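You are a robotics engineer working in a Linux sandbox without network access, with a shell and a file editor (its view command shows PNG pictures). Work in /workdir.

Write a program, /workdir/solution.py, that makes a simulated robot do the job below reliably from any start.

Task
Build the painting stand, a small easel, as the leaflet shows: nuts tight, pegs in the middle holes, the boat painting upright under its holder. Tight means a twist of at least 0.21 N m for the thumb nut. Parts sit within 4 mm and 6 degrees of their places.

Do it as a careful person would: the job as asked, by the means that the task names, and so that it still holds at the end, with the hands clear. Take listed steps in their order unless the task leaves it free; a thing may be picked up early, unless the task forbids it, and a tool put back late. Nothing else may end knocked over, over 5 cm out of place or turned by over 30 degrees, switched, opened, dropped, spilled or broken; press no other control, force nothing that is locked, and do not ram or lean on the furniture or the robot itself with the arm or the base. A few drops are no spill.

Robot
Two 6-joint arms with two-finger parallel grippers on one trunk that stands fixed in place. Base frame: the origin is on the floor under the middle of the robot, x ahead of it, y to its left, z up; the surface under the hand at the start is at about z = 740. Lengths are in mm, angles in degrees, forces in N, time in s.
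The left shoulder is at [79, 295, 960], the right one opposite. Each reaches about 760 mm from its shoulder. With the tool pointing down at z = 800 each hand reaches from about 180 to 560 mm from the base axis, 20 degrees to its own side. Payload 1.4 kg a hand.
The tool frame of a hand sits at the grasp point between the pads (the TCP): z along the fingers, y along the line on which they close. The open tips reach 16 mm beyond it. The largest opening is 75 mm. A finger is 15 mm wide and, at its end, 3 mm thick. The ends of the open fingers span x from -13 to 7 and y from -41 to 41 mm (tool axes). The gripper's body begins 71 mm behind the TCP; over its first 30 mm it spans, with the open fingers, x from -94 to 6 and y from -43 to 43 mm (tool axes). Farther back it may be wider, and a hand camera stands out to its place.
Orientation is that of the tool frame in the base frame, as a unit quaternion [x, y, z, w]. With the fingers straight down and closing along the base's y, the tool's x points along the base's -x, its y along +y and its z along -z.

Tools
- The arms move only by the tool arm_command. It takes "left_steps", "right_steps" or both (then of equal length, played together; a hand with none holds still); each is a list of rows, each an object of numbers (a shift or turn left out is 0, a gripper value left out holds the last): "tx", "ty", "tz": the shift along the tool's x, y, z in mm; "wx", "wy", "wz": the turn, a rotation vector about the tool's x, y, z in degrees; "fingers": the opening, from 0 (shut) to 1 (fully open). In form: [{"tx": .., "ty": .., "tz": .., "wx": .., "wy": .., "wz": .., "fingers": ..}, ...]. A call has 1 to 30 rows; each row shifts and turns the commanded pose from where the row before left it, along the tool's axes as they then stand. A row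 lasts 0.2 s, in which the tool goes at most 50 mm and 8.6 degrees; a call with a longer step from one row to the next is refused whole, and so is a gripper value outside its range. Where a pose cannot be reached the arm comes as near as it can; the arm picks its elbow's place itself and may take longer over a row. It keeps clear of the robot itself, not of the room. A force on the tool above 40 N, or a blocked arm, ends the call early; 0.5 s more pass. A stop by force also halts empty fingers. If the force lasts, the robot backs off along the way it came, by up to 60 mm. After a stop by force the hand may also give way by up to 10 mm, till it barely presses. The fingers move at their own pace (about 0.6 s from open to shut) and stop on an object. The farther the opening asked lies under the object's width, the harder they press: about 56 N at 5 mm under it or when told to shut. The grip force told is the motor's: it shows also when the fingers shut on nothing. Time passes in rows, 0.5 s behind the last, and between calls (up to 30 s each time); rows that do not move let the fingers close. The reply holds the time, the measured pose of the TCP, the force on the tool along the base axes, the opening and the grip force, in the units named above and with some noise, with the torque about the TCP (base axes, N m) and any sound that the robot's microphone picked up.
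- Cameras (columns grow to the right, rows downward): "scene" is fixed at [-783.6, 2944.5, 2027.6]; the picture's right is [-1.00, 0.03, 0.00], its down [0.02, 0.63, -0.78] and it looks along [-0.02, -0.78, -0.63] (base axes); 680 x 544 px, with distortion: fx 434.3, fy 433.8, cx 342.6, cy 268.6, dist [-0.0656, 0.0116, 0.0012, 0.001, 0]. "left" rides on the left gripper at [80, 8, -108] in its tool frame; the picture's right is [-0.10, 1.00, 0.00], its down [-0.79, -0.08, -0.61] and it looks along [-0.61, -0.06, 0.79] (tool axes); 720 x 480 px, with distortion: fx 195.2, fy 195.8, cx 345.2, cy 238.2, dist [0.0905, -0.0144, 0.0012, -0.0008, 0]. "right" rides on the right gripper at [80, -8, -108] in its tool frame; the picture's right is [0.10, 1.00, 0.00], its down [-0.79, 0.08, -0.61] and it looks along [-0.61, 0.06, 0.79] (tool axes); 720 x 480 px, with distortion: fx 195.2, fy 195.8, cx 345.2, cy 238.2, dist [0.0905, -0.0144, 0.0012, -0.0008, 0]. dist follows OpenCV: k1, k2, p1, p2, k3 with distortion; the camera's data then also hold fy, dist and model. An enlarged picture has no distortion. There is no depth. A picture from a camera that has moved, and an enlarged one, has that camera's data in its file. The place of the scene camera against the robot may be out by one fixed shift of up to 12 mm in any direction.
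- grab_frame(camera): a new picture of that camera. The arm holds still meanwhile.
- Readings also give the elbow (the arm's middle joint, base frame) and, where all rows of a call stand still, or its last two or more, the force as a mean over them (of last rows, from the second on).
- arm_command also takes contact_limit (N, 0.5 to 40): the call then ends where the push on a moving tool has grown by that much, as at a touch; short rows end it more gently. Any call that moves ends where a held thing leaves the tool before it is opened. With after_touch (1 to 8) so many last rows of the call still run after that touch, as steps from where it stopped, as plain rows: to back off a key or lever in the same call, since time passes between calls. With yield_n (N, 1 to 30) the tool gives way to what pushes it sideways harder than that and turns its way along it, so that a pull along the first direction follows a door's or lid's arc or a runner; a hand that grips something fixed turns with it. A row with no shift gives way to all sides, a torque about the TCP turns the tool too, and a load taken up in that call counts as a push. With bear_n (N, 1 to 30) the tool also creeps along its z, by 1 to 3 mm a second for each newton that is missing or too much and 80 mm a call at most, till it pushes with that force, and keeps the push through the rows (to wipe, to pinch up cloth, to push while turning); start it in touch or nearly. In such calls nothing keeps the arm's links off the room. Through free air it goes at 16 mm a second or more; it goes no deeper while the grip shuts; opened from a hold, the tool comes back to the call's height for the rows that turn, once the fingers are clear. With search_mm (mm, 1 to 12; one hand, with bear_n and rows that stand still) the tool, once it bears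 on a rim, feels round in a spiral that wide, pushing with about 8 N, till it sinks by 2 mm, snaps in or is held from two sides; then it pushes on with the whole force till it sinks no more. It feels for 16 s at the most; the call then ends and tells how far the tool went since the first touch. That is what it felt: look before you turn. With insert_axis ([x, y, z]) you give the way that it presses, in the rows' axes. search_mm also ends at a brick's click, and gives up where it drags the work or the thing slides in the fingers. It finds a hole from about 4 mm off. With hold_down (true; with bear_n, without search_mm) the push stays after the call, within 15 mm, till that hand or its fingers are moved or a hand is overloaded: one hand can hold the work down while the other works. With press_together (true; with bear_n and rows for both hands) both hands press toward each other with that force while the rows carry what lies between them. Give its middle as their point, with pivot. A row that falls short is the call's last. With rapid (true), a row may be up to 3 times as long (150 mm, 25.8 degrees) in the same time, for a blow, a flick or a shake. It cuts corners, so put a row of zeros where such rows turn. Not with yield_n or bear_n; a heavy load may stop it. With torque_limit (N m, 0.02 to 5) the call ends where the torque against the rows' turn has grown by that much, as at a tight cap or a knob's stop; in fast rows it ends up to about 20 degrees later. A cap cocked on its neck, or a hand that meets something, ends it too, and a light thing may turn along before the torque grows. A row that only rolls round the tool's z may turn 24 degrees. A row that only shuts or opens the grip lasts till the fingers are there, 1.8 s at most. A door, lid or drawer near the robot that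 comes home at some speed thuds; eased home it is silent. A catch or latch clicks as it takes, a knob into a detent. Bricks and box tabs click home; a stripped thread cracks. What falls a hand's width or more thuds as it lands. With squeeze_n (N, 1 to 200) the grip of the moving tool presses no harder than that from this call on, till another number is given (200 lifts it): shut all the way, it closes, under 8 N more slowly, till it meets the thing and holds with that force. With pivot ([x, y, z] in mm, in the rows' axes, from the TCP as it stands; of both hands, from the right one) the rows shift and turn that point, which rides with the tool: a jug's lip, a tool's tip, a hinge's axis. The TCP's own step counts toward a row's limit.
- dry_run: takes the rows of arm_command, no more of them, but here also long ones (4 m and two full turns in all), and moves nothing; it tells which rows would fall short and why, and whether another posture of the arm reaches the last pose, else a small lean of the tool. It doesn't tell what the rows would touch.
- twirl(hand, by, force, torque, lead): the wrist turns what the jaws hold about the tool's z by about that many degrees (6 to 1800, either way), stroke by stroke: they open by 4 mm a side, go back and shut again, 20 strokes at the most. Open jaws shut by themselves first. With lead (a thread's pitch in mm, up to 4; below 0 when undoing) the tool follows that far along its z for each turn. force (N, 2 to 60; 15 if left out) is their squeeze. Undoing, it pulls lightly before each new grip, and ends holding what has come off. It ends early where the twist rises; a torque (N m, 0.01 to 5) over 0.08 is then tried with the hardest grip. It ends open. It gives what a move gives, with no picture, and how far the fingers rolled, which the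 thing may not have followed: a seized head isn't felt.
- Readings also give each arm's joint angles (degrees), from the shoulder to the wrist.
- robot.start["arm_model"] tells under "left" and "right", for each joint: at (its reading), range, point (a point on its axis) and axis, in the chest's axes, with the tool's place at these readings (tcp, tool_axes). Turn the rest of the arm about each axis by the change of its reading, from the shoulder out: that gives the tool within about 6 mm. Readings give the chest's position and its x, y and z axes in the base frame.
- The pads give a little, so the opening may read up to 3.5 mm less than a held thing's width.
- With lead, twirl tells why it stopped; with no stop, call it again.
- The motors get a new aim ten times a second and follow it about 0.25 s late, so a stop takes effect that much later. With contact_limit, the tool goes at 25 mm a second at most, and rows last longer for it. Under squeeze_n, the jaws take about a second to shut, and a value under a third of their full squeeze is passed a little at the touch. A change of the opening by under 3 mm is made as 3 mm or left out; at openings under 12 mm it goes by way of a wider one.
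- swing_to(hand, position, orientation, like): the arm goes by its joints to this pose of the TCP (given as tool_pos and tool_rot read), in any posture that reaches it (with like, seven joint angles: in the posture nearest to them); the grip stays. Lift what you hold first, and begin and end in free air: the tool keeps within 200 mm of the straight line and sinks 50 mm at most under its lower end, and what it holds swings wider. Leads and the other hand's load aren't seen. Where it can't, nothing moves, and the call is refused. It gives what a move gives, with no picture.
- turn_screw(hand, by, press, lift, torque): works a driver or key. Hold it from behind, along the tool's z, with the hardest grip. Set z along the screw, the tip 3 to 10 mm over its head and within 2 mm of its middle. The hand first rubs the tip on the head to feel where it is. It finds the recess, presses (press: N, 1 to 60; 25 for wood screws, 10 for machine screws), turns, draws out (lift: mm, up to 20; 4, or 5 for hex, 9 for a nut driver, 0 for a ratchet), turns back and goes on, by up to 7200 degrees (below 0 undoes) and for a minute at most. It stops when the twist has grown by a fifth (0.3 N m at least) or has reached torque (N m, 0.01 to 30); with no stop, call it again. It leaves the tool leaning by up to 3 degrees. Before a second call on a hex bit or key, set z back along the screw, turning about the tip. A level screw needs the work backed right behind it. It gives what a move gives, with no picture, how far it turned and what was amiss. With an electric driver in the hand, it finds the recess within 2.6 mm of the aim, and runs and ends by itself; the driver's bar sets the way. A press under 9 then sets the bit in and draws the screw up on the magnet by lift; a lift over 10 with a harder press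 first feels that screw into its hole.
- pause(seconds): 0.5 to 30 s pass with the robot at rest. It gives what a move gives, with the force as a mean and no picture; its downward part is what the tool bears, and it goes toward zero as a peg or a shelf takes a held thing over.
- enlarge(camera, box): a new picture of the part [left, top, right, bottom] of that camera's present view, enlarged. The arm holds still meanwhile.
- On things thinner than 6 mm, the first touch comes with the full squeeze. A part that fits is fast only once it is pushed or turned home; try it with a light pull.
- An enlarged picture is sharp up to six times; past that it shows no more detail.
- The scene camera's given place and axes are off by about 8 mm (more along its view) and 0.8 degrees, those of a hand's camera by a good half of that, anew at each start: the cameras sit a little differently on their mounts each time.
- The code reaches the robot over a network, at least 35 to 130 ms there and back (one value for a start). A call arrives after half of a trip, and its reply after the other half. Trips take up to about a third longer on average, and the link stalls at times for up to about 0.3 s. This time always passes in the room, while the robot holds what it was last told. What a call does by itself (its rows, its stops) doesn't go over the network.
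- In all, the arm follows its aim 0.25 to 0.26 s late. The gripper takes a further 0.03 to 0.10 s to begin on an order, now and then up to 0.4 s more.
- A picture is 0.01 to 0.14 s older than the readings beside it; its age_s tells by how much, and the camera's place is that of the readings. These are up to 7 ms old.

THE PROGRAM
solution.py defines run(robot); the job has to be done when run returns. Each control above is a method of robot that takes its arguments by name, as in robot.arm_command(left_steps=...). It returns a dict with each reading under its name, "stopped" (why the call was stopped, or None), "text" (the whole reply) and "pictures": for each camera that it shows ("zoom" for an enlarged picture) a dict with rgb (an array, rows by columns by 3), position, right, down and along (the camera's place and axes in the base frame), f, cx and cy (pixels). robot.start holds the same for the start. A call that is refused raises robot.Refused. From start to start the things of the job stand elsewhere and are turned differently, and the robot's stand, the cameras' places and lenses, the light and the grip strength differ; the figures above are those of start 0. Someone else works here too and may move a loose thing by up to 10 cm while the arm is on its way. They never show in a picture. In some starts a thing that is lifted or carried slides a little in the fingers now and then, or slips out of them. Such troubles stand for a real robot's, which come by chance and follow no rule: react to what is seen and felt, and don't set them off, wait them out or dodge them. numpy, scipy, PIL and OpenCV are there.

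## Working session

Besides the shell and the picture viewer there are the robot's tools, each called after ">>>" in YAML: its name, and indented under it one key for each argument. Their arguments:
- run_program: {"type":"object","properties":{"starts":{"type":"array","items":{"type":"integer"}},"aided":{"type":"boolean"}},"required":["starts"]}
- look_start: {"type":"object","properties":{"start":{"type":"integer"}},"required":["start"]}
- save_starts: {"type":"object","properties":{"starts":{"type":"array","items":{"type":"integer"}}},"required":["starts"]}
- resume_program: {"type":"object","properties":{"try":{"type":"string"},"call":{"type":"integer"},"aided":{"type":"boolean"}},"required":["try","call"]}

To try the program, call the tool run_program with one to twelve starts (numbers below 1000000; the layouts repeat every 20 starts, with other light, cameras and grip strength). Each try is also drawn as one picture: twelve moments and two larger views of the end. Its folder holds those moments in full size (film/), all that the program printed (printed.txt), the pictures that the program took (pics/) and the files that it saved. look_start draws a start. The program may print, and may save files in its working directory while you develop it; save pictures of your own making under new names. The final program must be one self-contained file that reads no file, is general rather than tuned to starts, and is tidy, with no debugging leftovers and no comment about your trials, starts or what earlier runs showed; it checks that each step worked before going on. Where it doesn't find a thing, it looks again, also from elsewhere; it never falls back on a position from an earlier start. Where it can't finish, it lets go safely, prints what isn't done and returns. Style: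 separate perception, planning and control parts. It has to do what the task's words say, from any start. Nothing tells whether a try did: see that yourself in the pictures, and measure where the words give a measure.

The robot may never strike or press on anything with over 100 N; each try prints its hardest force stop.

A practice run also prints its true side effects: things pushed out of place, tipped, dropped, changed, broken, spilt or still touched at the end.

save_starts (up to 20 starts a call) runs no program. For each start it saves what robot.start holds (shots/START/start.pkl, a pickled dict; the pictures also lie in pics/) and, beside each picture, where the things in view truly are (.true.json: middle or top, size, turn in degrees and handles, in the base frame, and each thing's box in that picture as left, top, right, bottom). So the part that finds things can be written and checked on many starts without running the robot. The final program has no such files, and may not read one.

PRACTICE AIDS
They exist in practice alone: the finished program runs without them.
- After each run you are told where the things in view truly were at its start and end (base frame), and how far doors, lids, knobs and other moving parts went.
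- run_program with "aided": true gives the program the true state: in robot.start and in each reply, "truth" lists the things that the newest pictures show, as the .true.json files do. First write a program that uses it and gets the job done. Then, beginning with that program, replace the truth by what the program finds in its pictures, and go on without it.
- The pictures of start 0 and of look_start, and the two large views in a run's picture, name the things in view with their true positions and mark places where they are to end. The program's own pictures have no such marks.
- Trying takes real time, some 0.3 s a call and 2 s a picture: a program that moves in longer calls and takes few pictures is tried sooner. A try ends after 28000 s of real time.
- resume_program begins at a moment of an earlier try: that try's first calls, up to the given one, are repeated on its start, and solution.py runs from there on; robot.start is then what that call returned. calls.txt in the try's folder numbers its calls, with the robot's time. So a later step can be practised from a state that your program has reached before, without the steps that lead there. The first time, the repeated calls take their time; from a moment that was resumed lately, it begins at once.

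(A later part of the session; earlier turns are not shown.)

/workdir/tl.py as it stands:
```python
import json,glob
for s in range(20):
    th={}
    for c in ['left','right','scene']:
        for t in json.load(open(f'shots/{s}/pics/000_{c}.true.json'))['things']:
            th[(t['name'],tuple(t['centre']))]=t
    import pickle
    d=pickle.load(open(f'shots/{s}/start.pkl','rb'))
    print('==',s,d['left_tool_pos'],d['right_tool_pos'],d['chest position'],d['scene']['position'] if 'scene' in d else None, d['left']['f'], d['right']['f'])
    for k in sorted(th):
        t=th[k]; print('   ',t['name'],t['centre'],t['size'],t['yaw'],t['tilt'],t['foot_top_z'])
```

View /workdir/v/a.png

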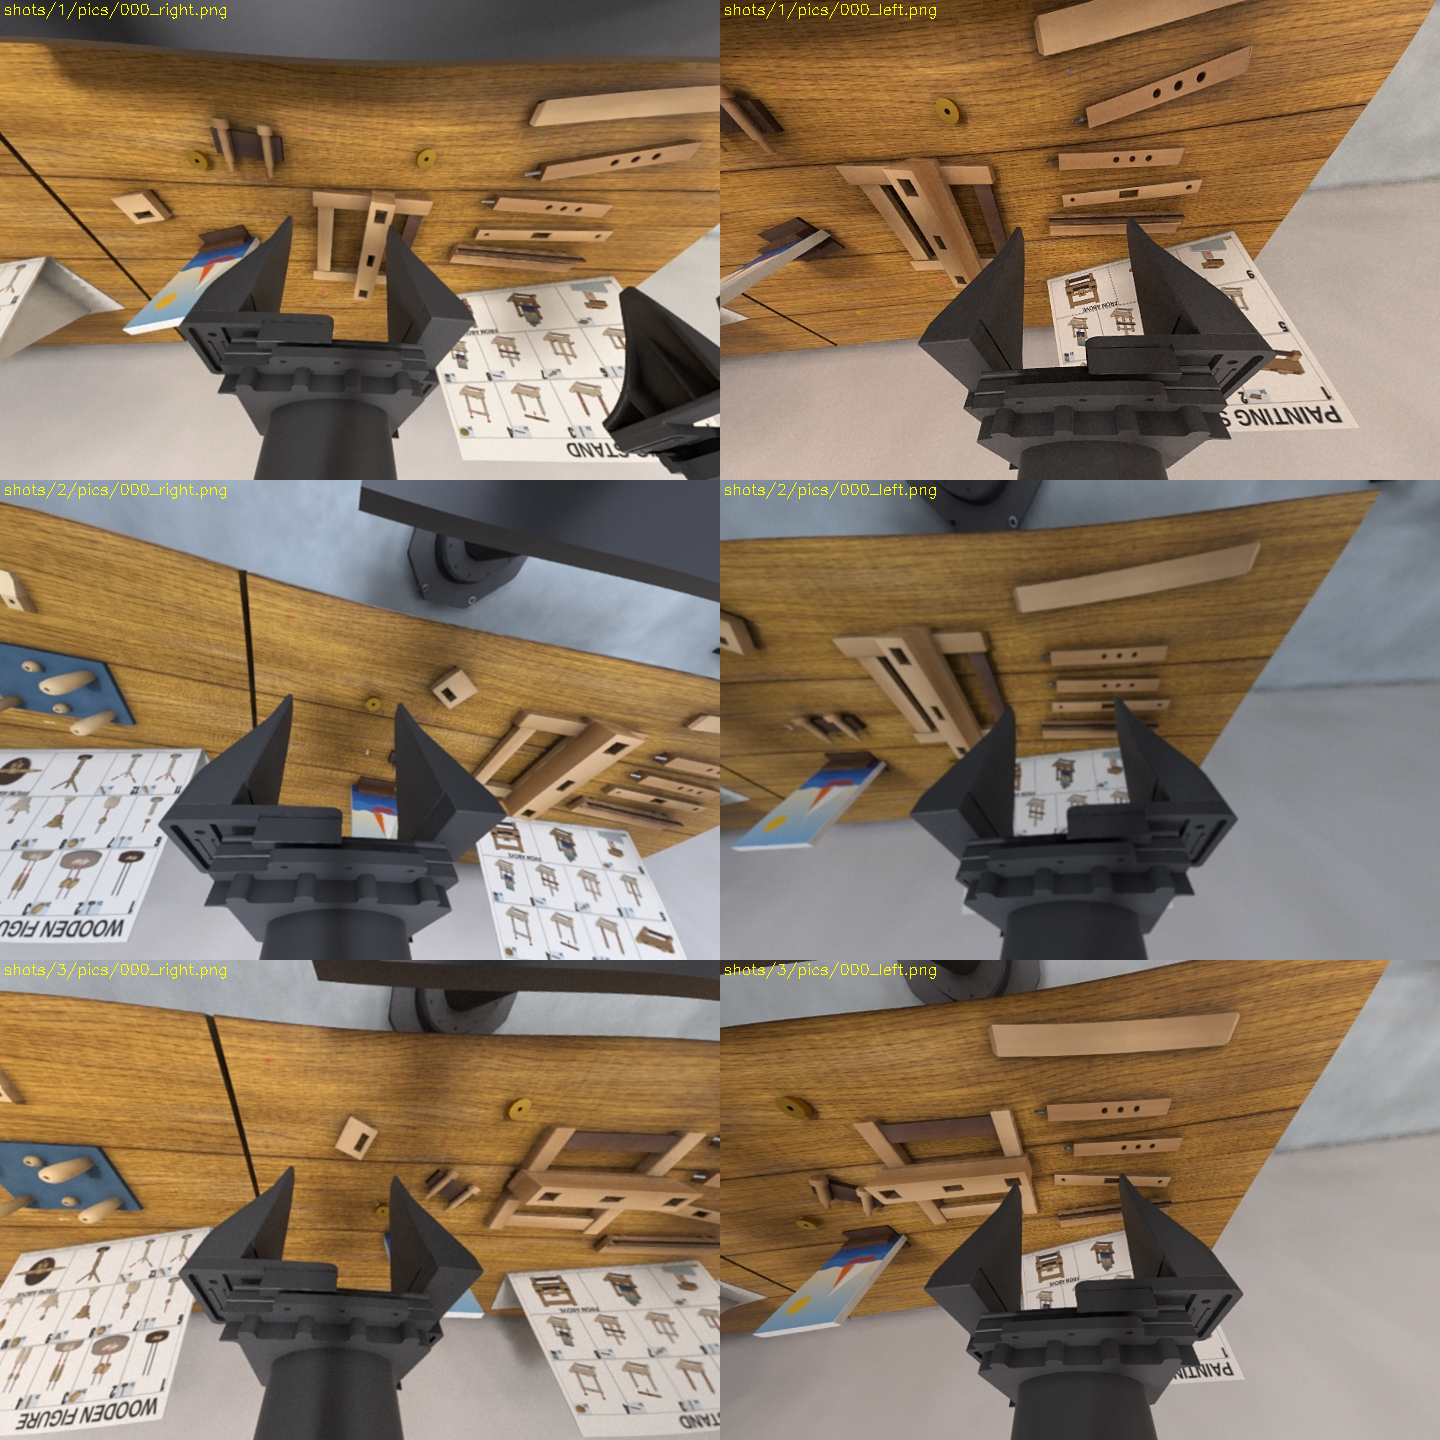

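```bash
cd /workdir; sed -i "s/,d\['scene'\].*$/,[ (c,p['f'],p['position']) for c,p in d['pictures'].items()])/" tl.py; python3 tl.py
```

```text
== 0 [328.6, 221.4, 1004.4] [265.2, -68.9, 978.4] [0.1, 0.0, 959.9] [('scene', 434.3, array([-783.6, 2944.5, 2027.6])), ('right', 195.2, array([ 184.3,  -76.8, 1085.2])), ('left', 195.2, array([ 249.3,  228.2, 1111.5]))]
    boat painting [652.0, -179.0, 836.0] [130.0, 16.0, 180.0] -101.0 0 [746.0, 926.0]
    canvas holder [311.0, -219.0, 751.0] [56.0, 52.0, 23.0] -168.0 0 [740.0, 763.0]
    canvas ledge [589.0, 315.0, 755.0] [250.0, 44.0, 30.0] -88.0 0 [740.0, 770.0]
    cross rail [516.0, 345.0, 747.0] [236.0, 24.0, 14.0] -83.0 0 [740.0, 754.0]
    easel base [449.0, 26.0, 775.0] [250.0, 220.0, 69.0] 176.0 0 [740.0, 809.0]
    easel mast [298.0, 349.0, 746.0] [30.0, 12.0, 310.0] 0.0 90 [740.0, 752.0]
    easel upright [367.0, 372.0, 749.0] [24.0, 18.0, 211.0] -14.0 90 [740.0, 758.0]
    easel upright [450.0, 296.0, 749.0] [24.0, 18.0, 211.0] 4.0 90 [740.0, 758.0]
    ledge peg [440.0, -197.0, 758.0] [20.0, 20.0, 75.0] -88.0 90 [747.0, 769.0]
    ledge peg [442.0, -258.0, 758.0] [20.0, 20.0, 75.0] -88.0 90 [747.0, 769.0]
    peg rest [437.0, -227.0, 749.0] [100.0, 36.0, 18.0] -88.0 0 [740.0, 758.0]
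    thumb nut [276.0, -151.0, 747.0] [28.0, 28.0, 14.0] -84.0 0 [740.0, 754.0]
    thumb nut [670.0, -296.0, 747.0] [28.0, 28.0, 14.0] -91.0 0 [740.0, 754.0]
== 1 [326.2, 225.1, 978.5] [265.8, -61.3, 978.6] [0.1, 0.1, 960.1] [('scene', 534.4, array([   15.3, -1290. ,  1736.4])), ('right', 195.2, array([ 185.7,  -70.3, 1085.7])), ('left', 195.2, array([ 246.3,  233.2, 1085.2]))]
    boat painting [461.0, -310.0, 836.0] [130.0, 16.0, 180.0] -74.0 0 [746.0, 926.0]
    canvas holder [370.0, -428.0, 751.0] [56.0, 52.0, 23.0] -78.0 0 [740.0, 763.0]
    canvas ledge [473.0, 302.0, 755.0] [250.0, 44.0, 30.0] -94.0 0 [740.0, 770.0]
    cross rail [412.0, 327.0, 747.0] [236.0, 24.0, 14.0] -90.0 0 [740.0, 754.0]
    easel base [445.0, -19.0, 775.0] [250.0, 220.0, 69.0] 176.0 0 [740.0, 809.0]
    easel mast [200.0, 354.0, 746.0] [30.0, 12.0, 310.0] 4.0 90 [740.0, 752.0]
    easel upright [275.0, 339.0, 749.0] [24.0, 18.0, 211.0] 10.0 90 [740.0, 758.0]
    easel upright [349.0, 294.0, 749.0] [24.0, 18.0, 211.0] -4.0 90 [740.0, 758.0]
    leaflet [675.0, 372.0, 873.0] [420.0, 193.0, 265.0] -74.0 0 [740.0, 1005.0]
    ledge peg [258.0, -246.0, 758.0] [20.0, 20.0, 75.0] -95.0 90 [747.0, 769.0]
    ledge peg [263.0, -185.0, 758.0] [20.0, 20.0, 75.0] -95.0 90 [747.0, 769.0]
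    peg rest [256.0, -215.0, 749.0] [100.0, 36.0, 18.0] -95.0 0 [740.0, 758.0]
    slotted rest [461.0, -310.0, 755.0] [100.0, 80.0, 30.0] -74.0 0 [740.0, 770.0]
    thumb nut [268.0, 69.0, 747.0] [28.0, 28.0, 14.0] -123.0 0 [740.0, 754.0]
    thumb nut [282.0, -301.0, 747.0] [28.0, 28.0, 14.0] -21.0 0 [740.0, 754.0]
== 2 [343.4, 283.3, 978.4] [289.0, -415.5, 975.1] [-0.1, 0.1, 960.1] [('scene', 374.4, array([-1293.9,  2669.6,  2008.5])), ('right', 195.2, array([ 210.5, -421.5, 1083.6])), ('left', 195.2, array([ 262.5,  292.3, 1085.7]))]
    boat painting [656.0, -262.0, 836.0] [130.0, 16.0, 180.0] -90.0 0 [746.0, 926.0]
    canvas holder [332.0, -215.0, 751.0] [56.0, 52.0, 23.0] -122.0 0 [740.0, 763.0]
    canvas ledge [565.0, 344.0, 755.0] [250.0, 44.0, 30.0] -93.0 0 [740.0, 770.0]
    cross rail [502.0, 365.0, 747.0] [236.0, 24.0, 14.0] -92.0 0 [740.0, 754.0]
    easel base [462.0, 46.0, 775.0] [250.0, 220.0, 69.0] -179.0 0 [740.0, 809.0]
    easel mast [298.0, 368.0, 746.0] [30.0, 12.0, 310.0] 4.0 90 [740.0, 752.0]
    easel upright [394.0, 341.0, 749.0] [24.0, 18.0, 211.0] -1.0 90 [740.0, 758.0]
    easel upright [450.0, 346.0, 749.0] [24.0, 18.0, 211.0] -3.0 90 [740.0, 758.0]
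    leaflet [755.0, 245.0, 873.0] [420.0, 193.0, 265.0] -84.0 0 [740.0, 1005.0]
    ledge peg [526.0, -182.0, 758.0] [20.0, 20.0, 75.0] -87.0 90 [747.0, 769.0]
    ledge peg [530.0, -243.0, 758.0] [20.0, 20.0, 75.0] -87.0 90 [747.0, 769.0]
    peg rest [524.0, -213.0, 749.0] [100.0, 36.0, 18.0] -87.0 0 [740.0, 758.0]
    thumb nut [394.0, -343.0, 747.0] [28.0, 28.0, 14.0] -104.0 0 [740.0, 754.0]
    thumb nut [675.0, -31.0, 747.0] [28.0, 28.0, 14.0] 89.0 0 [740.0, 754.0]
== 3 [309.3, 246.1, 978.4] [293.2, -408.9, 975.6] [0.1, -0.0, 960.0] [('scene', 316.7, array([-361.2, -791.4, 1993.4])), ('right', 195.2, array([ 214.6, -415.6, 1083.9])), ('left', 195.2, array([ 229.1,  254.2, 1085.3]))]
    boat painting [564.0, -225.0, 836.0] [130.0, 16.0, 180.0] -88.0 0 [746.0, 926.0]
    canvas holder [328.0, -379.0, 751.0] [56.0, 52.0, 23.0] -25.0 0 [740.0, 763.0]
    canvas ledge [556.0, 336.0, 755.0] [250.0, 44.0, 30.0] -88.0 0 [740.0, 770.0]
    cross rail [464.0, 332.0, 747.0] [236.0, 24.0, 14.0] -100.0 0 [740.0, 754.0]
    easel base [413.0, 52.0, 775.0] [250.0, 220.0, 69.0] -91.0 0 [740.0, 809.0]
    easel mast [242.0, 322.0, 746.0] [30.0, 12.0, 310.0] -5.0 90 [740.0, 752.0]
    easel upright [325.0, 309.0, 749.0] [24.0, 18.0, 211.0] -5.0 90 [740.0, 758.0]
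    easel upright [392.0, 344.0, 749.0] [24.0, 18.0, 211.0] -5.0 90 [740.0, 758.0]
    ledge peg [414.0, -205.0, 758.0] [20.0, 20.0, 75.0] -121.0 90 [747.0, 769.0]
    ledge peg [446.0, -153.0, 758.0] [20.0, 20.0, 75.0] -121.0 90 [747.0, 769.0]
    peg rest [426.0, -176.0, 749.0] [100.0, 36.0, 18.0] -121.0 0 [740.0, 758.0]
    slotted rest [564.0, -225.0, 755.0] [100.0, 80.0, 30.0] -88.0 0 [740.0, 770.0]
    thumb nut [277.0, -128.0, 747.0] [28.0, 28.0, 14.0] 91.0 0 [740.0, 754.0]
    thumb nut [486.0, -305.0, 747.0] [28.0, 28.0, 14.0] 173.0 0 [740.0, 754.0]
== 4 [289.5, 270.6, 1006.3] [267.9, -50.0, 978.7] [-0.2, 0.0, 959.9] [('scene', 321.3, array([ -98.1, -515.2, 2306.1])), ('right', 195.2, array([ 188.2,  -58.9, 1085.9])), ('left', 195.2, array([ 208.3,  279.4, 1112.7]))]
    boat painting [498.0, -240.0, 836.0] [130.0, 16.0, 180.0] -101.0 0 [746.0, 926.0]
    canvas holder [256.0, -371.0, 751.0] [56.0, 52.0, 23.0] 89.0 0 [740.0, 763.0]
    canvas ledge [460.0, 343.0, 755.0] [250.0, 44.0, 30.0] -93.0 0 [740.0, 770.0]
    cross rail [375.0, 340.0, 747.0] [236.0, 24.0, 14.0] -92.0 0 [740.0, 754.0]
    easel base [406.0, 44.0, 775.0] [250.0, 220.0, 69.0] 98.0 0 [740.0, 809.0]
    easel mast [204.0, 387.0, 746.0] [30.0, 12.0, 310.0] 3.0 90 [740.0, 752.0]
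    easel upright [278.0, 350.0, 749.0] [24.0, 18.0, 211.0] 1.0 90 [740.0, 758.0]
    easel upright [323.0, 343.0, 749.0] [24.0, 18.0, 211.0] 2.0 90 [740.0, 758.0]
    leaflet [690.0, 331.0, 873.0] [420.0, 193.0, 265.0] -81.0 0 [740.0, 1005.0]
    ledge peg [298.0, -162.0, 758.0] [20.0, 20.0, 75.0] -87.0 90 [747.0, 769.0]
    ledge peg [301.0, -223.0, 758.0] [20.0, 20.0, 75.0] -87.0 90 [747.0, 769.0]
    peg rest [295.0, -192.0, 749.0] [100.0, 36.0, 18.0] -87.0 0 [740.0, 758.0]
    slotted rest [498.0, -240.0, 755.0] [100.0, 80.0, 30.0] -101.0 0 [740.0, 770.0]
    thumb nut [218.0, 152.0, 747.0] [28.0, 28.0, 14.0] -11.0 0 [740.0, 754.0]
    thumb nut [401.0, -287.0, 747.0] [28.0, 28.0, 14.0] -65.0 0 [740.0, 754.0]
== 5 [276.0, 282.0, 1027.6] [304.6, -384.2, 973.7] [0.1, -0.0, 960.1] [('scene', 682.2, array([-2383.1,  2900. ,  1946.1])), ('right', 195.2, array([ 225.8, -390.1, 1081.9])), ('left', 195.2, array([ 197.5,  290.3, 1134.9]))]
    boat painting [639.0, -92.0, 836.0] [130.0, 16.0, 180.0] -88.0 0 [746.0, 926.0]
    canvas holder [463.0, -238.0, 751.0] [56.0, 52.0, 23.0] 114.0 0 [740.0, 763.0]
    canvas ledge [506.0, 411.0, 755.0] [250.0, 44.0, 30.0] -88.0 0 [740.0, 770.0]
    cross rail [449.0, 398.0, 747.0] [236.0, 24.0, 14.0] -90.0 0 [740.0, 754.0]
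    easel base [450.0, 92.0, 775.0] [250.0, 220.0, 69.0] 89.0 0 [740.0, 809.0]
    easel mast [255.0, 369.0, 746.0] [30.0, 12.0, 310.0] -8.0 90 [740.0, 752.0]
    easel upright [340.0, 406.0, 749.0] [24.0, 18.0, 211.0] -4.0 90 [740.0, 758.0]
    easel upright [408.0, 398.0, 749.0] [24.0, 18.0, 211.0] 1.0 90 [740.0, 758.0]
    ledge peg [394.0, -140.0, 758.0] [20.0, 20.0, 75.0] -109.0 90 [747.0, 769.0]
    ledge peg [414.0, -82.0, 758.0] [20.0, 20.0, 75.0] -109.0 90 [747.0, 769.0]
    peg rest [400.0, -109.0, 749.0] [100.0, 36.0, 18.0] -109.0 0 [740.0, 758.0]
    thumb nut [256.0, -282.0, 747.0] [28.0, 28.0, 14.0] 136.0 0 [740.0, 754.0]
== 6 [294.6, 161.0, 977.6] [267.2, -58.3, 977.5] [0.1, 0.0, 959.9] [('scene', 535.0, array([  -19.9, -1405.2,  1498.7])), ('right', 195.2, array([ 186.3,  -66.4, 1084.2])), ('left', 195.2, array([ 214.2,  169.9, 1084. ]))]
    boat painting [599.0, -236.0, 836.0] [130.0, 16.0, 180.0] -78.0 0 [746.0, 926.0]
    canvas holder [589.0, -393.0, 751.0] [56.0, 52.0, 23.0] -167.0 0 [740.0, 763.0]
    canvas ledge [557.0, 352.0, 755.0] [250.0, 44.0, 30.0] -92.0 0 [740.0, 770.0]
    cross rail [500.0, 325.0, 747.0] [236.0, 24.0, 14.0] -90.0 0 [740.0, 754.0]
    easel base [495.0, 38.0, 775.0] [250.0, 220.0, 69.0] -82.0 0 [740.0, 809.0]
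    easel mast [288.0, 271.0, 746.0] [30.0, 12.0, 310.0] 4.0 90 [740.0, 752.0]
    easel upright [359.0, 308.0, 749.0] [24.0, 18.0, 211.0] 8.0 90 [740.0, 758.0]
    easel upright [454.0, 298.0, 749.0] [24.0, 18.0, 211.0] -4.0 90 [740.0, 758.0]
    ledge peg [354.0, -206.0, 758.0] [20.0, 20.0, 75.0] -79.0 90 [747.0, 769.0]
    ledge peg [365.0, -266.0, 758.0] [20.0, 20.0, 75.0] -79.0 90 [747.0, 769.0]
    peg rest [355.0, -237.0, 749.0] [100.0, 36.0, 18.0] -79.0 0 [740.0, 758.0]
    slotted rest [599.0, -236.0, 755.0] [100.0, 80.0, 30.0] -78.0 0 [740.0, 770.0]
    thumb nut [291.0, -326.0, 747.0] [28.0, 28.0, 14.0] 35.0 0 [740.0, 754.0]
    thumb nut [299.0, -86.0, 747.0] [28.0, 28.0, 14.0] 173.0 0 [740.0, 754.0]
== 7 [281.7, 187.7, 1032.3] [266.8, -57.9, 978.2] [-0.2, -0.1, 960.0] [('scene', 451.9, array([ -288.4, -1073.8,  2310.6])), ('right', 195.2, array([ 187.2,  -65.3, 1085.6])), ('left', 195.2, array([ 197.8,  195.8, 1137.2]))]
    boat painting [548.0, -203.0, 836.0] [130.0, 16.0, 180.0] -118.0 0 [746.0, 926.0]
    canvas holder [409.0, -427.0, 751.0] [56.0, 52.0, 23.0] -64.0 0 [740.0, 763.0]
    canvas ledge [429.0, 284.0, 755.0] [250.0, 44.0, 30.0] -90.0 0 [740.0, 770.0]
    cross rail [523.0, 155.0, 747.0] [236.0, 24.0, 14.0] -81.0 0 [740.0, 754.0]
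    easel base [308.0, -38.0, 775.0] [250.0, 220.0, 69.0] 78.0 0 [740.0, 809.0]
    easel mast [220.0, 314.0, 746.0] [30.0, 12.0, 310.0] 0.0 90 [740.0, 752.0]
    easel upright [275.0, 268.0, 749.0] [24.0, 18.0, 211.0] -3.0 90 [740.0, 758.0]
    easel upright [361.0, 325.0, 749.0] [24.0, 18.0, 211.0] 8.0 90 [740.0, 758.0]
    ledge peg [318.0, -265.0, 758.0] [20.0, 20.0, 75.0] -74.0 90 [747.0, 769.0]
    ledge peg [335.0, -324.0, 758.0] [20.0, 20.0, 75.0] -74.0 90 [747.0, 769.0]
    peg rest [323.0, -296.0, 749.0] [100.0, 36.0, 18.0] -74.0 0 [740.0, 758.0]
    slotted rest [548.0, -203.0, 755.0] [100.0, 80.0, 30.0] -118.0 0 [740.0, 770.0]
    thumb nut [232.0, -259.0, 747.0] [28.0, 28.0, 14.0] -56.0 0 [740.0, 754.0]
    thumb nut [256.0, -399.0, 747.0] [28.0, 28.0, 14.0] -107.0 0 [740.0, 754.0]
== 8 [330.8, 215.8, 978.4] [283.9, -430.9, 976.7] [0.3, 0.1, 959.9] [('scene', 407.6, array([-1246.9, -1015. ,  2307.3])), ('right', 195.2, array([ 204.2, -435.7, 1084.4])), ('left', 195.2, array([ 252.2,  223.2, 1085.5]))]
    boat painting [557.0, -189.0, 836.0] [130.0, 16.0, 180.0] -86.0 0 [746.0, 926.0]
    canvas holder [336.0, -524.0, 751.0] [56.0, 52.0, 23.0] -157.0 0 [740.0, 763.0]
    canvas ledge [488.0, 299.0, 755.0] [250.0, 44.0, 30.0] -81.0 0 [740.0, 770.0]
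    cross rail [409.0, 283.0, 747.0] [236.0, 24.0, 14.0] 88.0 0 [740.0, 754.0]
    easel base [328.0, -30.0, 775.0] [250.0, 220.0, 69.0] 17.0 0 [740.0, 809.0]
    easel mast [205.0, 305.0, 746.0] [30.0, 12.0, 310.0] 11.0 90 [740.0, 752.0]
    easel upright [279.0, 302.0, 749.0] [24.0, 18.0, 211.0] 1.0 90 [740.0, 758.0]
    easel upright [334.0, 281.0, 749.0] [24.0, 18.0, 211.0] -6.0 90 [740.0, 758.0]
    leaflet [690.0, 252.0, 873.0] [420.0, 193.0, 265.0] -84.0 0 [740.0, 1005.0]
    ledge peg [432.0, -234.0, 758.0] [20.0, 20.0, 75.0] -66.0 90 [747.0, 769.0]
    ledge peg [456.0, -290.0, 758.0] [20.0, 20.0, 75.0] -66.0 90 [747.0, 769.0]
    peg rest [440.0, -264.0, 749.0] [100.0, 36.0, 18.0] -66.0 0 [740.0, 758.0]
    slotted rest [557.0, -189.0, 755.0] [100.0, 80.0, 30.0] -86.0 0 [740.0, 770.0]
    thumb nut [253.0, -278.0, 747.0] [28.0, 28.0, 14.0] -149.0 0 [740.0, 754.0]
    thumb nut [470.0, -350.0, 747.0] [28.0, 28.0, 14.0] 178.0 0 [740.0, 754.0]
== 9 [267.8, 457.8, 977.8] [290.1, -164.7, 978.5] [0.0, 0.2, 960.0] [('scene', 320.8, array([-480.2, -898.4, 2113.2])), ('right', 195.2, array([ 210. , -173.4, 1086.2])), ('left', 195.2, array([ 187.7,  464.6, 1085.2]))]
    boat painting [680.0, -321.0, 836.0] [130.0, 16.0, 180.0] -80.0 0 [746.0, 926.0]
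    canvas holder [554.0, -536.0, 751.0] [56.0, 52.0, 23.0] 116.0 0 [740.0, 763.0]
    canvas ledge [639.0, 253.0, 755.0] [250.0, 44.0, 30.0] -95.0 0 [740.0, 770.0]
    cross rail [536.0, 235.0, 747.0] [236.0, 24.0, 14.0] 94.0 0 [740.0, 754.0]
    easel base [501.0, -118.0, 775.0] [250.0, 220.0, 69.0] 93.0 0 [740.0, 809.0]
    easel mast [346.0, 212.0, 746.0] [30.0, 12.0, 310.0] -3.0 90 [740.0, 752.0]
    easel upright [421.0, 224.0, 749.0] [24.0, 18.0, 211.0] -6.0 90 [740.0, 758.0]
    easel upright [490.0, 224.0, 749.0] [24.0, 18.0, 211.0] 0.0 90 [740.0, 758.0]
    ledge peg [409.0, -289.0, 758.0] [20.0, 20.0, 75.0] -87.0 90 [747.0, 769.0]
    ledge peg [412.0, -350.0, 758.0] [20.0, 20.0, 75.0] -87.0 90 [747.0, 769.0]
    peg rest [406.0, -319.0, 749.0] [100.0, 36.0, 18.0] -87.0 0 [740.0, 758.0]
    thumb nut [344.0, -73.0, 747.0] [28.0, 28.0, 14.0] 97.0 0 [740.0, 754.0]
    thumb nut [505.0, -426.0, 747.0] [28.0, 28.0, 14.0] 2.0 0 [740.0, 754.0]
== 10 [289.7, 165.9, 1019.9] [272.1, -454.6, 978.5] [0.1, 0.1, 960.0] [('scene', 584.9, array([ -242.6, -1735.8,  2003.5])), ('right', 195.2, array([ 192.4, -459.8, 1086.4])), ('left', 195.2, array([ 210.8,  174. , 1127.1]))]
    boat painting [627.0, -272.0, 836.0] [130.0, 16.0, 180.0] -100.0 0 [746.0, 926.0]
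    canvas holder [363.0, -515.0, 751.0] [56.0, 52.0, 23.0] -113.0 0 [740.0, 763.0]
    canvas ledge [508.0, 241.0, 755.0] [250.0, 44.0, 30.0] 91.0 0 [740.0, 770.0]
    cross rail [430.0, 251.0, 747.0] [236.0, 24.0, 14.0] -94.0 0 [740.0, 754.0]
    easel base [438.0, -50.0, 775.0] [250.0, 220.0, 69.0] -86.0 0 [740.0, 809.0]
    easel mast [251.0, 206.0, 746.0] [30.0, 12.0, 310.0] 9.0 90 [740.0, 752.0]
    easel upright [327.0, 247.0, 749.0] [24.0, 18.0, 211.0] -2.0 90 [740.0, 758.0]
    easel upright [380.0, 245.0, 749.0] [24.0, 18.0, 211.0] 1.0 90 [740.0, 758.0]
    ledge peg [397.0, -265.0, 758.0] [20.0, 20.0, 75.0] -88.0 90 [747.0, 769.0]
    ledge peg [399.0, -326.0, 758.0] [20.0, 20.0, 75.0] -88.0 90 [747.0, 769.0]
    peg rest [394.0, -296.0, 749.0] [100.0, 36.0, 18.0] -88.0 0 [740.0, 758.0]
    thumb nut [433.0, -430.0, 747.0] [28.0, 28.0, 14.0] -51.0 0 [740.0, 754.0]
    thumb nut [504.0, -276.0, 747.0] [28.0, 28.0, 14.0] -79.0 0 [740.0, 754.0]
== 11 [321.5, 230.2, 977.3] [279.7, -432.4, 975.1] [-0.1, 0.0, 960.0] [('scene', 339.1, array([-108.7, -712.1, 2154.1])), ('right', 195.2, array([ 201.2, -438.4, 1083.1])), ('left', 195.2, array([ 241.2,  236.7, 1084.3]))]
    boat painting [540.0, -248.0, 836.0] [130.0, 16.0, 180.0] -107.0 0 [746.0, 926.0]
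    canvas holder [400.0, -424.0, 751.0] [56.0, 52.0, 23.0] 55.0 0 [740.0, 763.0]
    canvas ledge [568.0, 295.0, 755.0] [250.0, 44.0, 30.0] 94.0 0 [740.0, 770.0]
    cross rail [449.0, 291.0, 747.0] [236.0, 24.0, 14.0] 88.0 0 [740.0, 754.0]
    easel base [452.0, -4.0, 775.0] [250.0, 220.0, 69.0] -91.0 0 [740.0, 809.0]
    easel mast [264.0, 282.0, 746.0] [30.0, 12.0, 310.0] -9.0 90 [740.0, 752.0]
    easel upright [344.0, 273.0, 749.0] [24.0, 18.0, 211.0] -2.0 90 [740.0, 758.0]
    easel upright [390.0, 274.0, 749.0] [24.0, 18.0, 211.0] 0.0 90 [740.0, 758.0]
    leaflet [736.0, 221.0, 873.0] [420.0, 193.0, 265.0] -84.0 0 [740.0, 1005.0]
    ledge peg [322.0, -222.0, 758.0] [20.0, 20.0, 75.0] -80.0 90 [747.0, 769.0]
    ledge peg [333.0, -282.0, 758.0] [20.0, 20.0, 75.0] -80.0 90 [747.0, 769.0]
    peg rest [323.0, -253.0, 749.0] [100.0, 36.0, 18.0] -80.0 0 [740.0, 758.0]
    slotted rest [540.0, -248.0, 755.0] [100.0, 80.0, 30.0] -107.0 0 [740.0, 770.0]
    thumb nut [241.0, -191.0, 747.0] [28.0, 28.0, 14.0] 60.0 0 [740.0, 754.0]
    thumb nut [449.0, -306.0, 747.0] [28.0, 28.0, 14.0] 75.0 0 [740.0, 754.0]
== 12 [298.5, 146.0, 977.5] [315.6, -114.3, 977.4] [-0.1, 0.0, 960.0] [('scene', 377.4, array([-1191.8,  2655.8,  1980.9])), ('right', 195.2, array([ 234. , -121.8, 1083.7])), ('left', 195.2, array([ 220.3,  152.9, 1086. ]))]
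    boat painting [510.0, -314.0, 836.0] [130.0, 16.0, 180.0] -100.0 0 [746.0, 926.0]
    canvas holder [394.0, -431.0, 751.0] [56.0, 52.0, 23.0] -124.0 0 [740.0, 763.0]
    canvas ledge [539.0, 264.0, 755.0] [250.0, 44.0, 30.0] -77.0 0 [740.0, 770.0]
    cross rail [450.0, 275.0, 747.0] [236.0, 24.0, 14.0] -90.0 0 [740.0, 754.0]
    easel base [443.0, -21.0, 775.0] [250.0, 220.0, 69.0] -84.0 0 [740.0, 809.0]
    easel mast [256.0, 320.0, 746.0] [30.0, 12.0, 310.0] 2.0 90 [740.0, 752.0]
    easel upright [317.0, 293.0, 749.0] [24.0, 18.0, 211.0] -3.0 90 [740.0, 758.0]
    easel upright [408.0, 249.0, 749.0] [24.0, 18.0, 211.0] 1.0 90 [740.0, 758.0]
    ledge peg [325.0, -260.0, 758.0] [20.0, 20.0, 75.0] -89.0 90 [747.0, 769.0]
    ledge peg [326.0, -321.0, 758.0] [20.0, 20.0, 75.0] -89.0 90 [747.0, 769.0]
    peg rest [321.0, -291.0, 749.0] [100.0, 36.0, 18.0] -89.0 0 [740.0, 758.0]
    slotted rest [510.0, -314.0, 755.0] [100.0, 80.0, 30.0] -100.0 0 [740.0, 770.0]
    thumb nut [238.0, 32.0, 747.0] [28.0, 28.0, 14.0] -66.0 0 [740.0, 754.0]
    thumb nut [274.0, -196.0, 747.0] [28.0, 28.0, 14.0] 39.0 0 [740.0, 754.0]
== 13 [280.7, 434.2, 977.0] [241.6, -490.6, 977.6] [0.0, 0.1, 959.8] [('scene', 600.5, array([  361.1, -1461.3,  1565.7])), ('right', 195.2, array([ 161.5, -498.1, 1084.4])), ('left', 195.2, array([ 199.3,  440.9, 1084.1]))]
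    boat painting [641.0, -428.0, 836.0] [130.0, 16.0, 180.0] -63.0 0 [746.0, 926.0]
    canvas holder [387.0, -519.0, 751.0] [56.0, 52.0, 23.0] -14.0 0 [740.0, 763.0]
    canvas ledge [629.0, 168.0, 755.0] [250.0, 44.0, 30.0] -83.0 0 [740.0, 770.0]
    cross rail [559.0, 174.0, 747.0] [236.0, 24.0, 14.0] -89.0 0 [740.0, 754.0]
    easel base [491.0, -129.0, 775.0] [250.0, 220.0, 69.0] 79.0 0 [740.0, 809.0]
    easel mast [381.0, 225.0, 746.0] [30.0, 12.0, 310.0] 0.0 90 [740.0, 752.0]
    easel upright [440.0, 163.0, 749.0] [24.0, 18.0, 211.0] -4.0 90 [740.0, 758.0]
    easel upright [500.0, 154.0, 749.0] [24.0, 18.0, 211.0] -6.0 90 [740.0, 758.0]
    ledge peg [500.0, -409.0, 758.0] [20.0, 20.0, 75.0] -91.0 90 [747.0, 769.0]
    ledge peg [500.0, -348.0, 758.0] [20.0, 20.0, 75.0] -91.0 90 [747.0, 769.0]
    peg rest [496.0, -379.0, 749.0] [100.0, 36.0, 18.0] -91.0 0 [740.0, 758.0]
    thumb nut [337.0, -325.0, 747.0] [28.0, 28.0, 14.0] 145.0 0 [740.0, 754.0]
    thumb nut [648.0, -534.0, 747.0] [28.0, 28.0, 14.0] -9.0 0 [740.0, 754.0]
== 14 [269.9, 49.9, 978.9] [292.5, -161.9, 1012.0] [-0.1, -0.1, 960.0] [('scene', 483.7, array([ -282.1, -1505.8,  1536.9])), ('right', 195.2, array([ 212.8, -170.6, 1119.2])), ('left', 195.2, array([ 191.1,   57.1, 1082.9]))]
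    boat painting [494.0, -432.0, 836.0] [130.0, 16.0, 180.0] -98.0 0 [746.0, 926.0]
    canvas holder [201.0, -434.0, 751.0] [56.0, 52.0, 23.0] -166.0 0 [740.0, 763.0]
    canvas ledge [471.0, 158.0, 755.0] [250.0, 44.0, 30.0] 85.0 0 [740.0, 770.0]
    cross rail [400.0, 177.0, 747.0] [236.0, 24.0, 14.0] -93.0 0 [740.0, 754.0]
    easel base [380.0, -141.0, 775.0] [250.0, 220.0, 69.0] -3.0 0 [740.0, 809.0]
    easel mast [206.0, 152.0, 746.0] [30.0, 12.0, 310.0] -9.0 90 [740.0, 752.0]
    easel upright [291.0, 152.0, 749.0] [24.0, 18.0, 211.0] -2.0 90 [740.0, 758.0]
    easel upright [338.0, 170.0, 749.0] [24.0, 18.0, 211.0] -2.0 90 [740.0, 758.0]
    ledge peg [296.0, -397.0, 758.0] [20.0, 20.0, 75.0] -124.0 90 [747.0, 769.0]
    ledge peg [329.0, -347.0, 758.0] [20.0, 20.0, 75.0] -124.0 90 [747.0, 769.0]
    peg rest [309.0, -369.0, 749.0] [100.0, 36.0, 18.0] -124.0 0 [740.0, 758.0]
    slotted rest [494.0, -432.0, 755.0] [100.0, 80.0, 30.0] -98.0 0 [740.0, 770.0]
    thumb nut [191.0, -559.0, 747.0] [28.0, 28.0, 14.0] 70.0 0 [740.0, 754.0]
    thumb nut [195.0, -281.0, 747.0] [28.0, 28.0, 14.0] -96.0 0 [740.0, 754.0]
== 15 [319.0, 231.9, 1017.4] [268.3, -49.7, 978.8] [-0.1, 0.1, 960.0] [('scene', 641.9, array([   10.3, -1562.4,  1967.3])), ('right', 195.2, array([ 188.6,  -58.8, 1086.4])), ('left', 195.2, array([ 238.5,  240.4, 1124.9]))]
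    boat painting [469.0, -229.0, 836.0] [130.0, 16.0, 180.0] -84.0 0 [746.0, 926.0]
    canvas holder [389.0, -344.0, 751.0] [56.0, 52.0, 23.0] -17.0 0 [740.0, 763.0]
    canvas ledge [521.0, 259.0, 755.0] [250.0, 44.0, 30.0] -91.0 0 [740.0, 770.0]
    cross rail [422.0, 318.0, 747.0] [236.0, 24.0, 14.0] 92.0 0 [740.0, 754.0]
    easel base [352.0, 33.0, 775.0] [250.0, 220.0, 69.0] 88.0 0 [740.0, 809.0]
    easel mast [214.0, 351.0, 746.0] [30.0, 12.0, 310.0] -2.0 90 [740.0, 752.0]
    easel upright [271.0, 366.0, 749.0] [24.0, 18.0, 211.0] 1.0 90 [740.0, 758.0]
    easel upright [334.0, 305.0, 749.0] [24.0, 18.0, 211.0] 3.0 90 [740.0, 758.0]
    ledge peg [324.0, -203.0, 758.0] [20.0, 20.0, 75.0] -53.0 90 [747.0, 769.0]
    ledge peg [360.0, -252.0, 758.0] [20.0, 20.0, 75.0] -53.0 90 [747.0, 769.0]
    peg rest [339.0, -230.0, 749.0] [100.0, 36.0, 18.0] -53.0 0 [740.0, 758.0]
    slotted rest [469.0, -229.0, 755.0] [100.0, 80.0, 30.0] -84.0 0 [740.0, 770.0]
    thumb nut [175.0, -61.0, 747.0] [28.0, 28.0, 14.0] -11.0 0 [740.0, 754.0]
    thumb nut [304.0, -324.0, 747.0] [28.0, 28.0, 14.0] 98.0 0 [740.0, 754.0]
== 16 [341.5, 201.2, 978.5] [313.5, -117.1, 978.7] [0.0, 0.1, 959.9] [('scene', 299.4, array([-1360.6,  2434.8,  2290.2])), ('right', 195.2, array([ 233.2, -124.8, 1085.3])), ('left', 195.2, array([ 261.7,  207.5, 1085.3]))]
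    boat painting [485.0, -233.0, 836.0] [130.0, 16.0, 180.0] -106.0 0 [746.0, 926.0]
    canvas holder [205.0, -350.0, 751.0] [56.0, 52.0, 23.0] -82.0 0 [740.0, 763.0]
    canvas ledge [435.0, 386.0, 755.0] [250.0, 44.0, 30.0] -76.0 0 [740.0, 770.0]
    cross rail [333.0, 27.0, 747.0] [236.0, 24.0, 14.0] -100.0 0 [740.0, 754.0]
    easel base [521.0, 18.0, 775.0] [250.0, 220.0, 69.0] 98.0 0 [740.0, 809.0]
    easel mast [202.0, 425.0, 746.0] [30.0, 12.0, 310.0] 8.0 90 [740.0, 752.0]
    easel upright [293.0, 393.0, 749.0] [24.0, 18.0, 211.0] -3.0 90 [740.0, 758.0]
    easel upright [352.0, 384.0, 749.0] [24.0, 18.0, 211.0] 0.0 90 [740.0, 758.0]
    leaflet [702.0, 404.0, 873.0] [420.0, 193.0, 265.0] -75.0 0 [740.0, 1005.0]
    ledge peg [322.0, -169.0, 758.0] [20.0, 20.0, 75.0] -76.0 90 [747.0, 769.0]
    ledge peg [337.0, -228.0, 758.0] [20.0, 20.0, 75.0] -76.0 90 [747.0, 769.0]
    peg rest [325.0, -200.0, 749.0] [100.0, 36.0, 18.0] -76.0 0 [740.0, 758.0]
    slotted rest [485.0, -233.0, 755.0] [100.0, 80.0, 30.0] -106.0 0 [740.0, 770.0]
    thumb nut [214.0, 37.0, 747.0] [28.0, 28.0, 14.0] -164.0 0 [740.0, 754.0]
    thumb nut [288.0, -391.0, 747.0] [28.0, 28.0, 14.0] 102.0 0 [740.0, 754.0]
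== 17 [262.0, 74.2, 978.8] [325.4, -224.1, 978.6] [-0.1, 0.2, 960.1] [('scene', 305.9, array([  24.7,  -12.4, 1464.9])), ('right', 195.2, array([ 245.1, -232.3, 1085.5])), ('left', 195.2, array([ 183.3,   83.3, 1086.3]))]
    boat painting [489.0, -398.0, 836.0] [130.0, 16.0, 180.0] -85.0 0 [746.0, 926.0]
    canvas holder [281.0, -539.0, 751.0] [56.0, 52.0, 23.0] -119.0 0 [740.0, 763.0]
    canvas ledge [481.0, 212.0, 755.0] [250.0, 44.0, 30.0] -96.0 0 [740.0, 770.0]
    cross rail [381.0, 254.0, 747.0] [236.0, 24.0, 14.0] 85.0 0 [740.0, 754.0]
    easel base [306.0, -144.0, 775.0] [250.0, 220.0, 69.0] 169.0 0 [740.0, 809.0]
    easel mast [186.0, 227.0, 746.0] [30.0, 12.0, 310.0] 0.0 90 [740.0, 752.0]
    easel upright [263.0, 207.0, 749.0] [24.0, 18.0, 211.0] -7.0 90 [740.0, 758.0]
    easel upright [324.0, 158.0, 749.0] [24.0, 18.0, 211.0] 2.0 90 [740.0, 758.0]
    leaflet [648.0, 168.0, 873.0] [420.0, 193.0, 265.0] -87.0 0 [740.0, 1005.0]
    ledge peg [350.0, -319.0, 758.0] [20.0, 20.0, 75.0] -83.0 90 [747.0, 769.0]
    ledge peg [358.0, -380.0, 758.0] [20.0, 20.0, 75.0] -83.0 90 [747.0, 769.0]
    peg rest [350.0, -350.0, 749.0] [100.0, 36.0, 18.0] -83.0 0 [740.0, 758.0]
    slotted rest [489.0, -398.0, 755.0] [100.0, 80.0, 30.0] -85.0 0 [740.0, 770.0]
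    thumb nut [215.0, -385.0, 747.0] [28.0, 28.0, 14.0] 55.0 0 [740.0, 754.0]
    thumb nut [241.0, -315.0, 747.0] [28.0, 28.0, 14.0] -100.0 0 [740.0, 754.0]
== 18 [294.5, 157.2, 978.0] [311.3, -127.3, 1002.5] [0.1, -0.1, 960.2] [('scene', 372.2, array([ -31.4, -691.7, 2248.3])), ('right', 195.2, array([ 231.9, -136.9, 1105.8])), ('left', 195.2, array([ 214.1,  166.1, 1085.3]))]
    boat painting [679.0, -321.0, 836.0] [130.0, 16.0, 180.0] -117.0 0 [746.0, 926.0]
    canvas holder [364.0, -385.0, 751.0] [56.0, 52.0, 23.0] -164.0 0 [740.0, 763.0]
    canvas ledge [567.0, 259.0, 755.0] [250.0, 44.0, 30.0] -84.0 0 [740.0, 770.0]
    cross rail [496.0, 221.0, 747.0] [236.0, 24.0, 14.0] -92.0 0 [740.0, 754.0]
    easel base [459.0, -42.0, 775.0] [250.0, 220.0, 69.0] -91.0 0 [740.0, 809.0]
    easel mast [284.0, 209.0, 746.0] [30.0, 12.0, 310.0] 3.0 90 [740.0, 752.0]
    easel upright [379.0, 262.0, 749.0] [24.0, 18.0, 211.0] -2.0 90 [740.0, 758.0]
    easel upright [435.0, 235.0, 749.0] [24.0, 18.0, 211.0] -1.0 90 [740.0, 758.0]
    ledge peg [472.0, -295.0, 758.0] [20.0, 20.0, 75.0] -72.0 90 [747.0, 769.0]
    ledge peg [490.0, -353.0, 758.0] [20.0, 20.0, 75.0] -72.0 90 [747.0, 769.0]
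    peg rest [477.0, -325.0, 749.0] [100.0, 36.0, 18.0] -72.0 0 [740.0, 758.0]
    thumb nut [293.0, -402.0, 747.0] [28.0, 28.0, 14.0] 167.0 0 [740.0, 754.0]
    thumb nut [335.0, -291.0, 747.0] [28.0, 28.0, 14.0] -69.0 0 [740.0, 754.0]
== 19 [303.9, 255.3, 981.1] [296.3, -405.0, 975.9] [-0.0, -0.1, 960.0] [('scene', 391.8, array([-1561.1,  2590.2,  2014.6])), ('right', 195.2, array([ 216.7, -411. , 1083.8])), ('left', 195.2, array([ 222.5,  266.4, 1086.5]))]
    boat painting [514.0, -240.0, 836.0] [130.0, 16.0, 180.0] -128.0 0 [746.0, 926.0]
    canvas holder [321.0, -346.0, 751.0] [56.0, 52.0, 23.0] 35.0 0 [740.0, 763.0]
    canvas ledge [468.0, 358.0, 755.0] [250.0, 44.0, 30.0] 85.0 0 [740.0, 770.0]
    cross rail [393.0, 340.0, 747.0] [236.0, 24.0, 14.0] -86.0 0 [740.0, 754.0]
    easel base [352.0, 45.0, 775.0] [250.0, 220.0, 69.0] -175.0 0 [740.0, 809.0]
    easel mast [206.0, 361.0, 746.0] [30.0, 12.0, 310.0] 5.0 90 [740.0, 752.0]
    easel upright [285.0, 331.0, 749.0] [24.0, 18.0, 211.0] -3.0 90 [740.0, 758.0]
    easel upright [339.0, 318.0, 749.0] [24.0, 18.0, 211.0] 1.0 90 [740.0, 758.0]
    leaflet [644.0, 290.0, 873.0] [420.0, 193.0, 265.0] -82.0 0 [740.0, 1005.0]
    ledge peg [397.0, -197.0, 758.0] [20.0, 20.0, 75.0] -98.0 90 [747.0, 769.0]
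    ledge peg [406.0, -136.0, 758.0] [20.0, 20.0, 75.0] -98.0 90 [747.0, 769.0]
    peg rest [397.0, -166.0, 749.0] [100.0, 36.0, 18.0] -98.0 0 [740.0, 758.0]
    slotted rest [514.0, -240.0, 755.0] [100.0, 80.0, 30.0] -128.0 0 [740.0, 770.0]
    thumb nut [197.0, -152.0, 747.0] [28.0, 28.0, 14.0] -93.0 0 [740.0, 754.0]
    thumb nut [427.0, -404.0, 747.0] [28.0, 28.0, 14.0] -77.0 0 [740.0, 754.0]
```

```bash
cd /workdir; cat > solution.py <<'E'
import numpy as np, os, sys, time
from scipy.spatial.transform import Rotation as Rot
def run(robot):
    print(os.getcwd(), os.listdir('.'), [a for a in dir(robot) if not a.startswith('_')])
    s=robot.start
    print(s.get('truth'))
    # left hand: look at the leaflet
    p=np.array([675,372,873.]); n=np.array([-np.cos(np.radians(16)),-np.sin(np.radians(16)),0])
    def look(eye,target,up):
        a=target-eye; a/=np.linalg.norm(a)
        return a
    R0=Rot.from_quat(s['left_tool_rot'])
    R=Rot.from_euler('z',16,degrees=True)*Rot.from_euler('y',-60,degrees=True)*Rot.from_quat([0,1,0,0])
    r=robot.swing_to(hand='left',position=[470,313,1080],orientation=list(R.as_quat()))
    print(r['text'])
    r=robot.grab_frame(camera='left')
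    print(r['text'])
    r=robot.enlarge(camera='left',box=[200,0,520,240])
    print(r['text'],r['pictures']['zoom']['rgb'].shape, {k:v for k,v in r['pictures']['zoom'].items() if k!='rgb'})
    R=Rot.from_euler('z',16,degrees=True)*Rot.from_euler('y',-85,degrees=True)*Rot.from_quat([0,1,0,0])
    r=robot.swing_to(hand='left',position=[500,320,1080],orientation=list(R.as_quat()))
    r=robot.grab_frame(camera='left')
    r=robot.arm_command(left_steps=[{'tz':-10}])
    print(r['text'],r.keys(),r['pictures'].keys())
E
```

```text
(no output)
```

>>> run_program:
  starts: [1]
  aided: true

```text
start 1: the program ran to its end; ended at 3 s after 6 calls; force stops 0; side effects: none; picture: runs/002_start1/film.png
truly, at the start (base frame, mm): easel base middle [445.0, -19.0, 775.0], turned 176.0 degrees; easel upright middle [275.0, 339.0, 749.0], turned 10.0 degrees; ledge peg middle [263.0, -185.0, 758.0], turned -95.0 degrees; easel upright middle [349.0, 294.0, 749.0], turned -4.0 degrees; ledge peg middle [258.0, -246.0, 758.0], turned -95.0 degrees; easel mast middle [200.0, 354.0, 746.0], turned 4.0 degrees; cross rail middle [412.0, 327.0, 747.0], turned -90.0 degrees; canvas ledge middle [473.0, 302.0, 755.0], turned -94.0 degrees; canvas holder middle [370.0, -428.0, 751.0], turned -78.0 degrees; boat painting middle [461.0, -310.0, 836.0], turned -74.0 degrees; thumb nut middle [268.0, 69.0, 747.0], turned -123.0 degrees; thumb nut middle [282.0, -301.0, 747.0], turned -21.0 degrees; peg rest middle [256.0, -215.0, 749.0], turned -95.0 degrees; slotted rest middle [461.0, -310.0, 755.0], turned -74.0 degrees; leaflet middle [675.0, 372.0, 873.0], turned -74.0 degrees
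truly, at the end (base frame, mm): easel base middle [445.0, -19.0, 775.0], turned 176.0 degrees; easel upright middle [275.0, 339.0, 749.0], turned 10.0 degrees; ledge peg middle [263.0, -185.0, 758.0], turned -95.0 degrees; easel upright middle [349.0, 294.0, 749.0], turned -4.0 degrees; ledge peg middle [258.0, -246.0, 758.0], turned -95.0 degrees; easel mast middle [200.0, 354.0, 746.0], turned 4.0 degrees; cross rail middle [412.0, 327.0, 747.0], turned -90.0 degrees; canvas ledge middle [473.0, 302.0, 755.0], turned -94.0 degrees; canvas holder middle [370.0, -428.0, 751.0], turned -78.0 degrees; boat painting middle [461.0, -310.0, 836.0], turned -74.0 degrees; thumb nut middle [268.0, 69.0, 747.0], turned -123.0 degrees; thumb nut middle [282.0, -301.0, 747.0], turned -21.0 degrees; peg rest middle [256.0, -215.0, 749.0], turned -95.0 degrees; leaflet middle [675.0, 372.0, 873.0], turned -74.0 degrees; slotted rest middle [461.0, -310.0, 755.0], turned -74.0 degrees
[461.0, -310.0, 755.0], 'size': [100.0, 80.0, 30.0], 'yaw': -74.0, 'tilt': 0, 'foot_top_z': [740.0, 770.0]}, {'name': 'leaflet', 'centre': [675.0, 372.0, 873.0], 'size': [420.0, 193.0, 265.0], 'yaw': -74.0, 'tilt': 0, 'foot_top_z': [740.0, 1005.0]}]
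time_s: 1.1
left_tool_pos: [471.9, 311.1, 1081.1]
left_tool_rot: [-0.121, 0.856, 0.067, 0.498]
left_wrist_force: [-3.6, 0.2, -3.2]
left_wrist_torque: [-0.06, -0.1, -0.01]
left_grip_width: 75.2
left_gripper_force: 0.0
left_joint angles: [4.2, -8.8, 0.0, 108.2, 21.8, 107.2, 10.6]
left_elbow: [40.0, 300.9, 1220.9]
right_tool_pos: [265.7, -61.1, 978.6]
right_tool_rot: [-0.001, 1.0, 0.003, 0.0]
right_wrist_force: [0.2, 1.5, -1.0]
right_wrist_torque: [0.0, 0.04, 0.0]
right_grip_width: 75.2
right_gripper_force: 0.1
right_joint angles: [43.6, 15.9, 0.0, 86.7, 77.1, 89.8, 43.5]
right_elbow: [126.8, -235.9, 1214.0]
chest position: [0.1, 0.1, 960.1]
chest axes: [[1.0, 0.0, 0.0], [0.0, 1.0, 0.0], [0.0, 0.0, 1.0]]
taken
2.19 times; it has an f, cx and cy of its own (482, 720, 3) {'position': array([ 341.8,  283.7, 1064.1]), 'right': array([-0.2256,  0.9709,  0.0795]), 'down': array([-0.1176, -0.1082,  0.9871]), 'along': array([0.9671, 0.2133, 0.1385]), 'f': 427.3, 'cx': 330.9, 'cy': 478.1, 'age_s': 0.052}
time_s: 3.2
left_tool_pos: [491.8, 318.6, 1081.7]
left_tool_rot: [-0.103, 0.73, 0.091, 0.67]
left_wrist_force: [7.7, -1.4, -0.5]
left_wrist_torque: [-0.04, -0.17, 0.01]
left_grip_width: 75.2
left_gripper_force: 0.0
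left_joint angles: [5.3, -12.8, 0.0, 132.8, -24.7, 111.0, 2.2]
left_elbow: [22.3, 304.1, 1217.0]
right_tool_pos: [265.8, -61.2, 978.6]
right_tool_rot: [-0.001, 1.0, 0.003, 0.0]
right_wrist_force: [-0.5, 0.2, 0.8]
right_wrist_torque: [0.0, 0.02, 0.0]
right_grip_width: 75.2
right_gripper_force: 0.0
right_joint angles: [43.6, 15.9, 0.0, 86.7, 77.1, 89.8, 43.5]
right_elbow: [126.8, -235.9, 1214.0]
left joints allow a turn about the tool's z of: [120.0, -110.0]
chest position: [0.1, 0.1, 960.1]
chest axes: [[1.0, 0.0, 0.0], [0.0, 1.0, 0.0], [0.0, 0.0, 1.0]] dict_keys(['stopped', 'text', 'time_s', 'left_tool_pos', 'left_tool_rot', 'left_wrist_force', 'left_wrist_torque', 'left_grip_width', 'left_gripper_force', 'left_joint angles', 'left_elbow', 'right_tool_pos', 'right_tool_rot', 'right_wrist_force', 'right_wrist_torque', 'right_grip_width', 'right_gripper_force', 'right_joint angles', 'right_elbow', "left joints allow a turn about the tool's z of", 'chest position', 'chest axes', 'truth', 'pictures']) dict_keys([])
```

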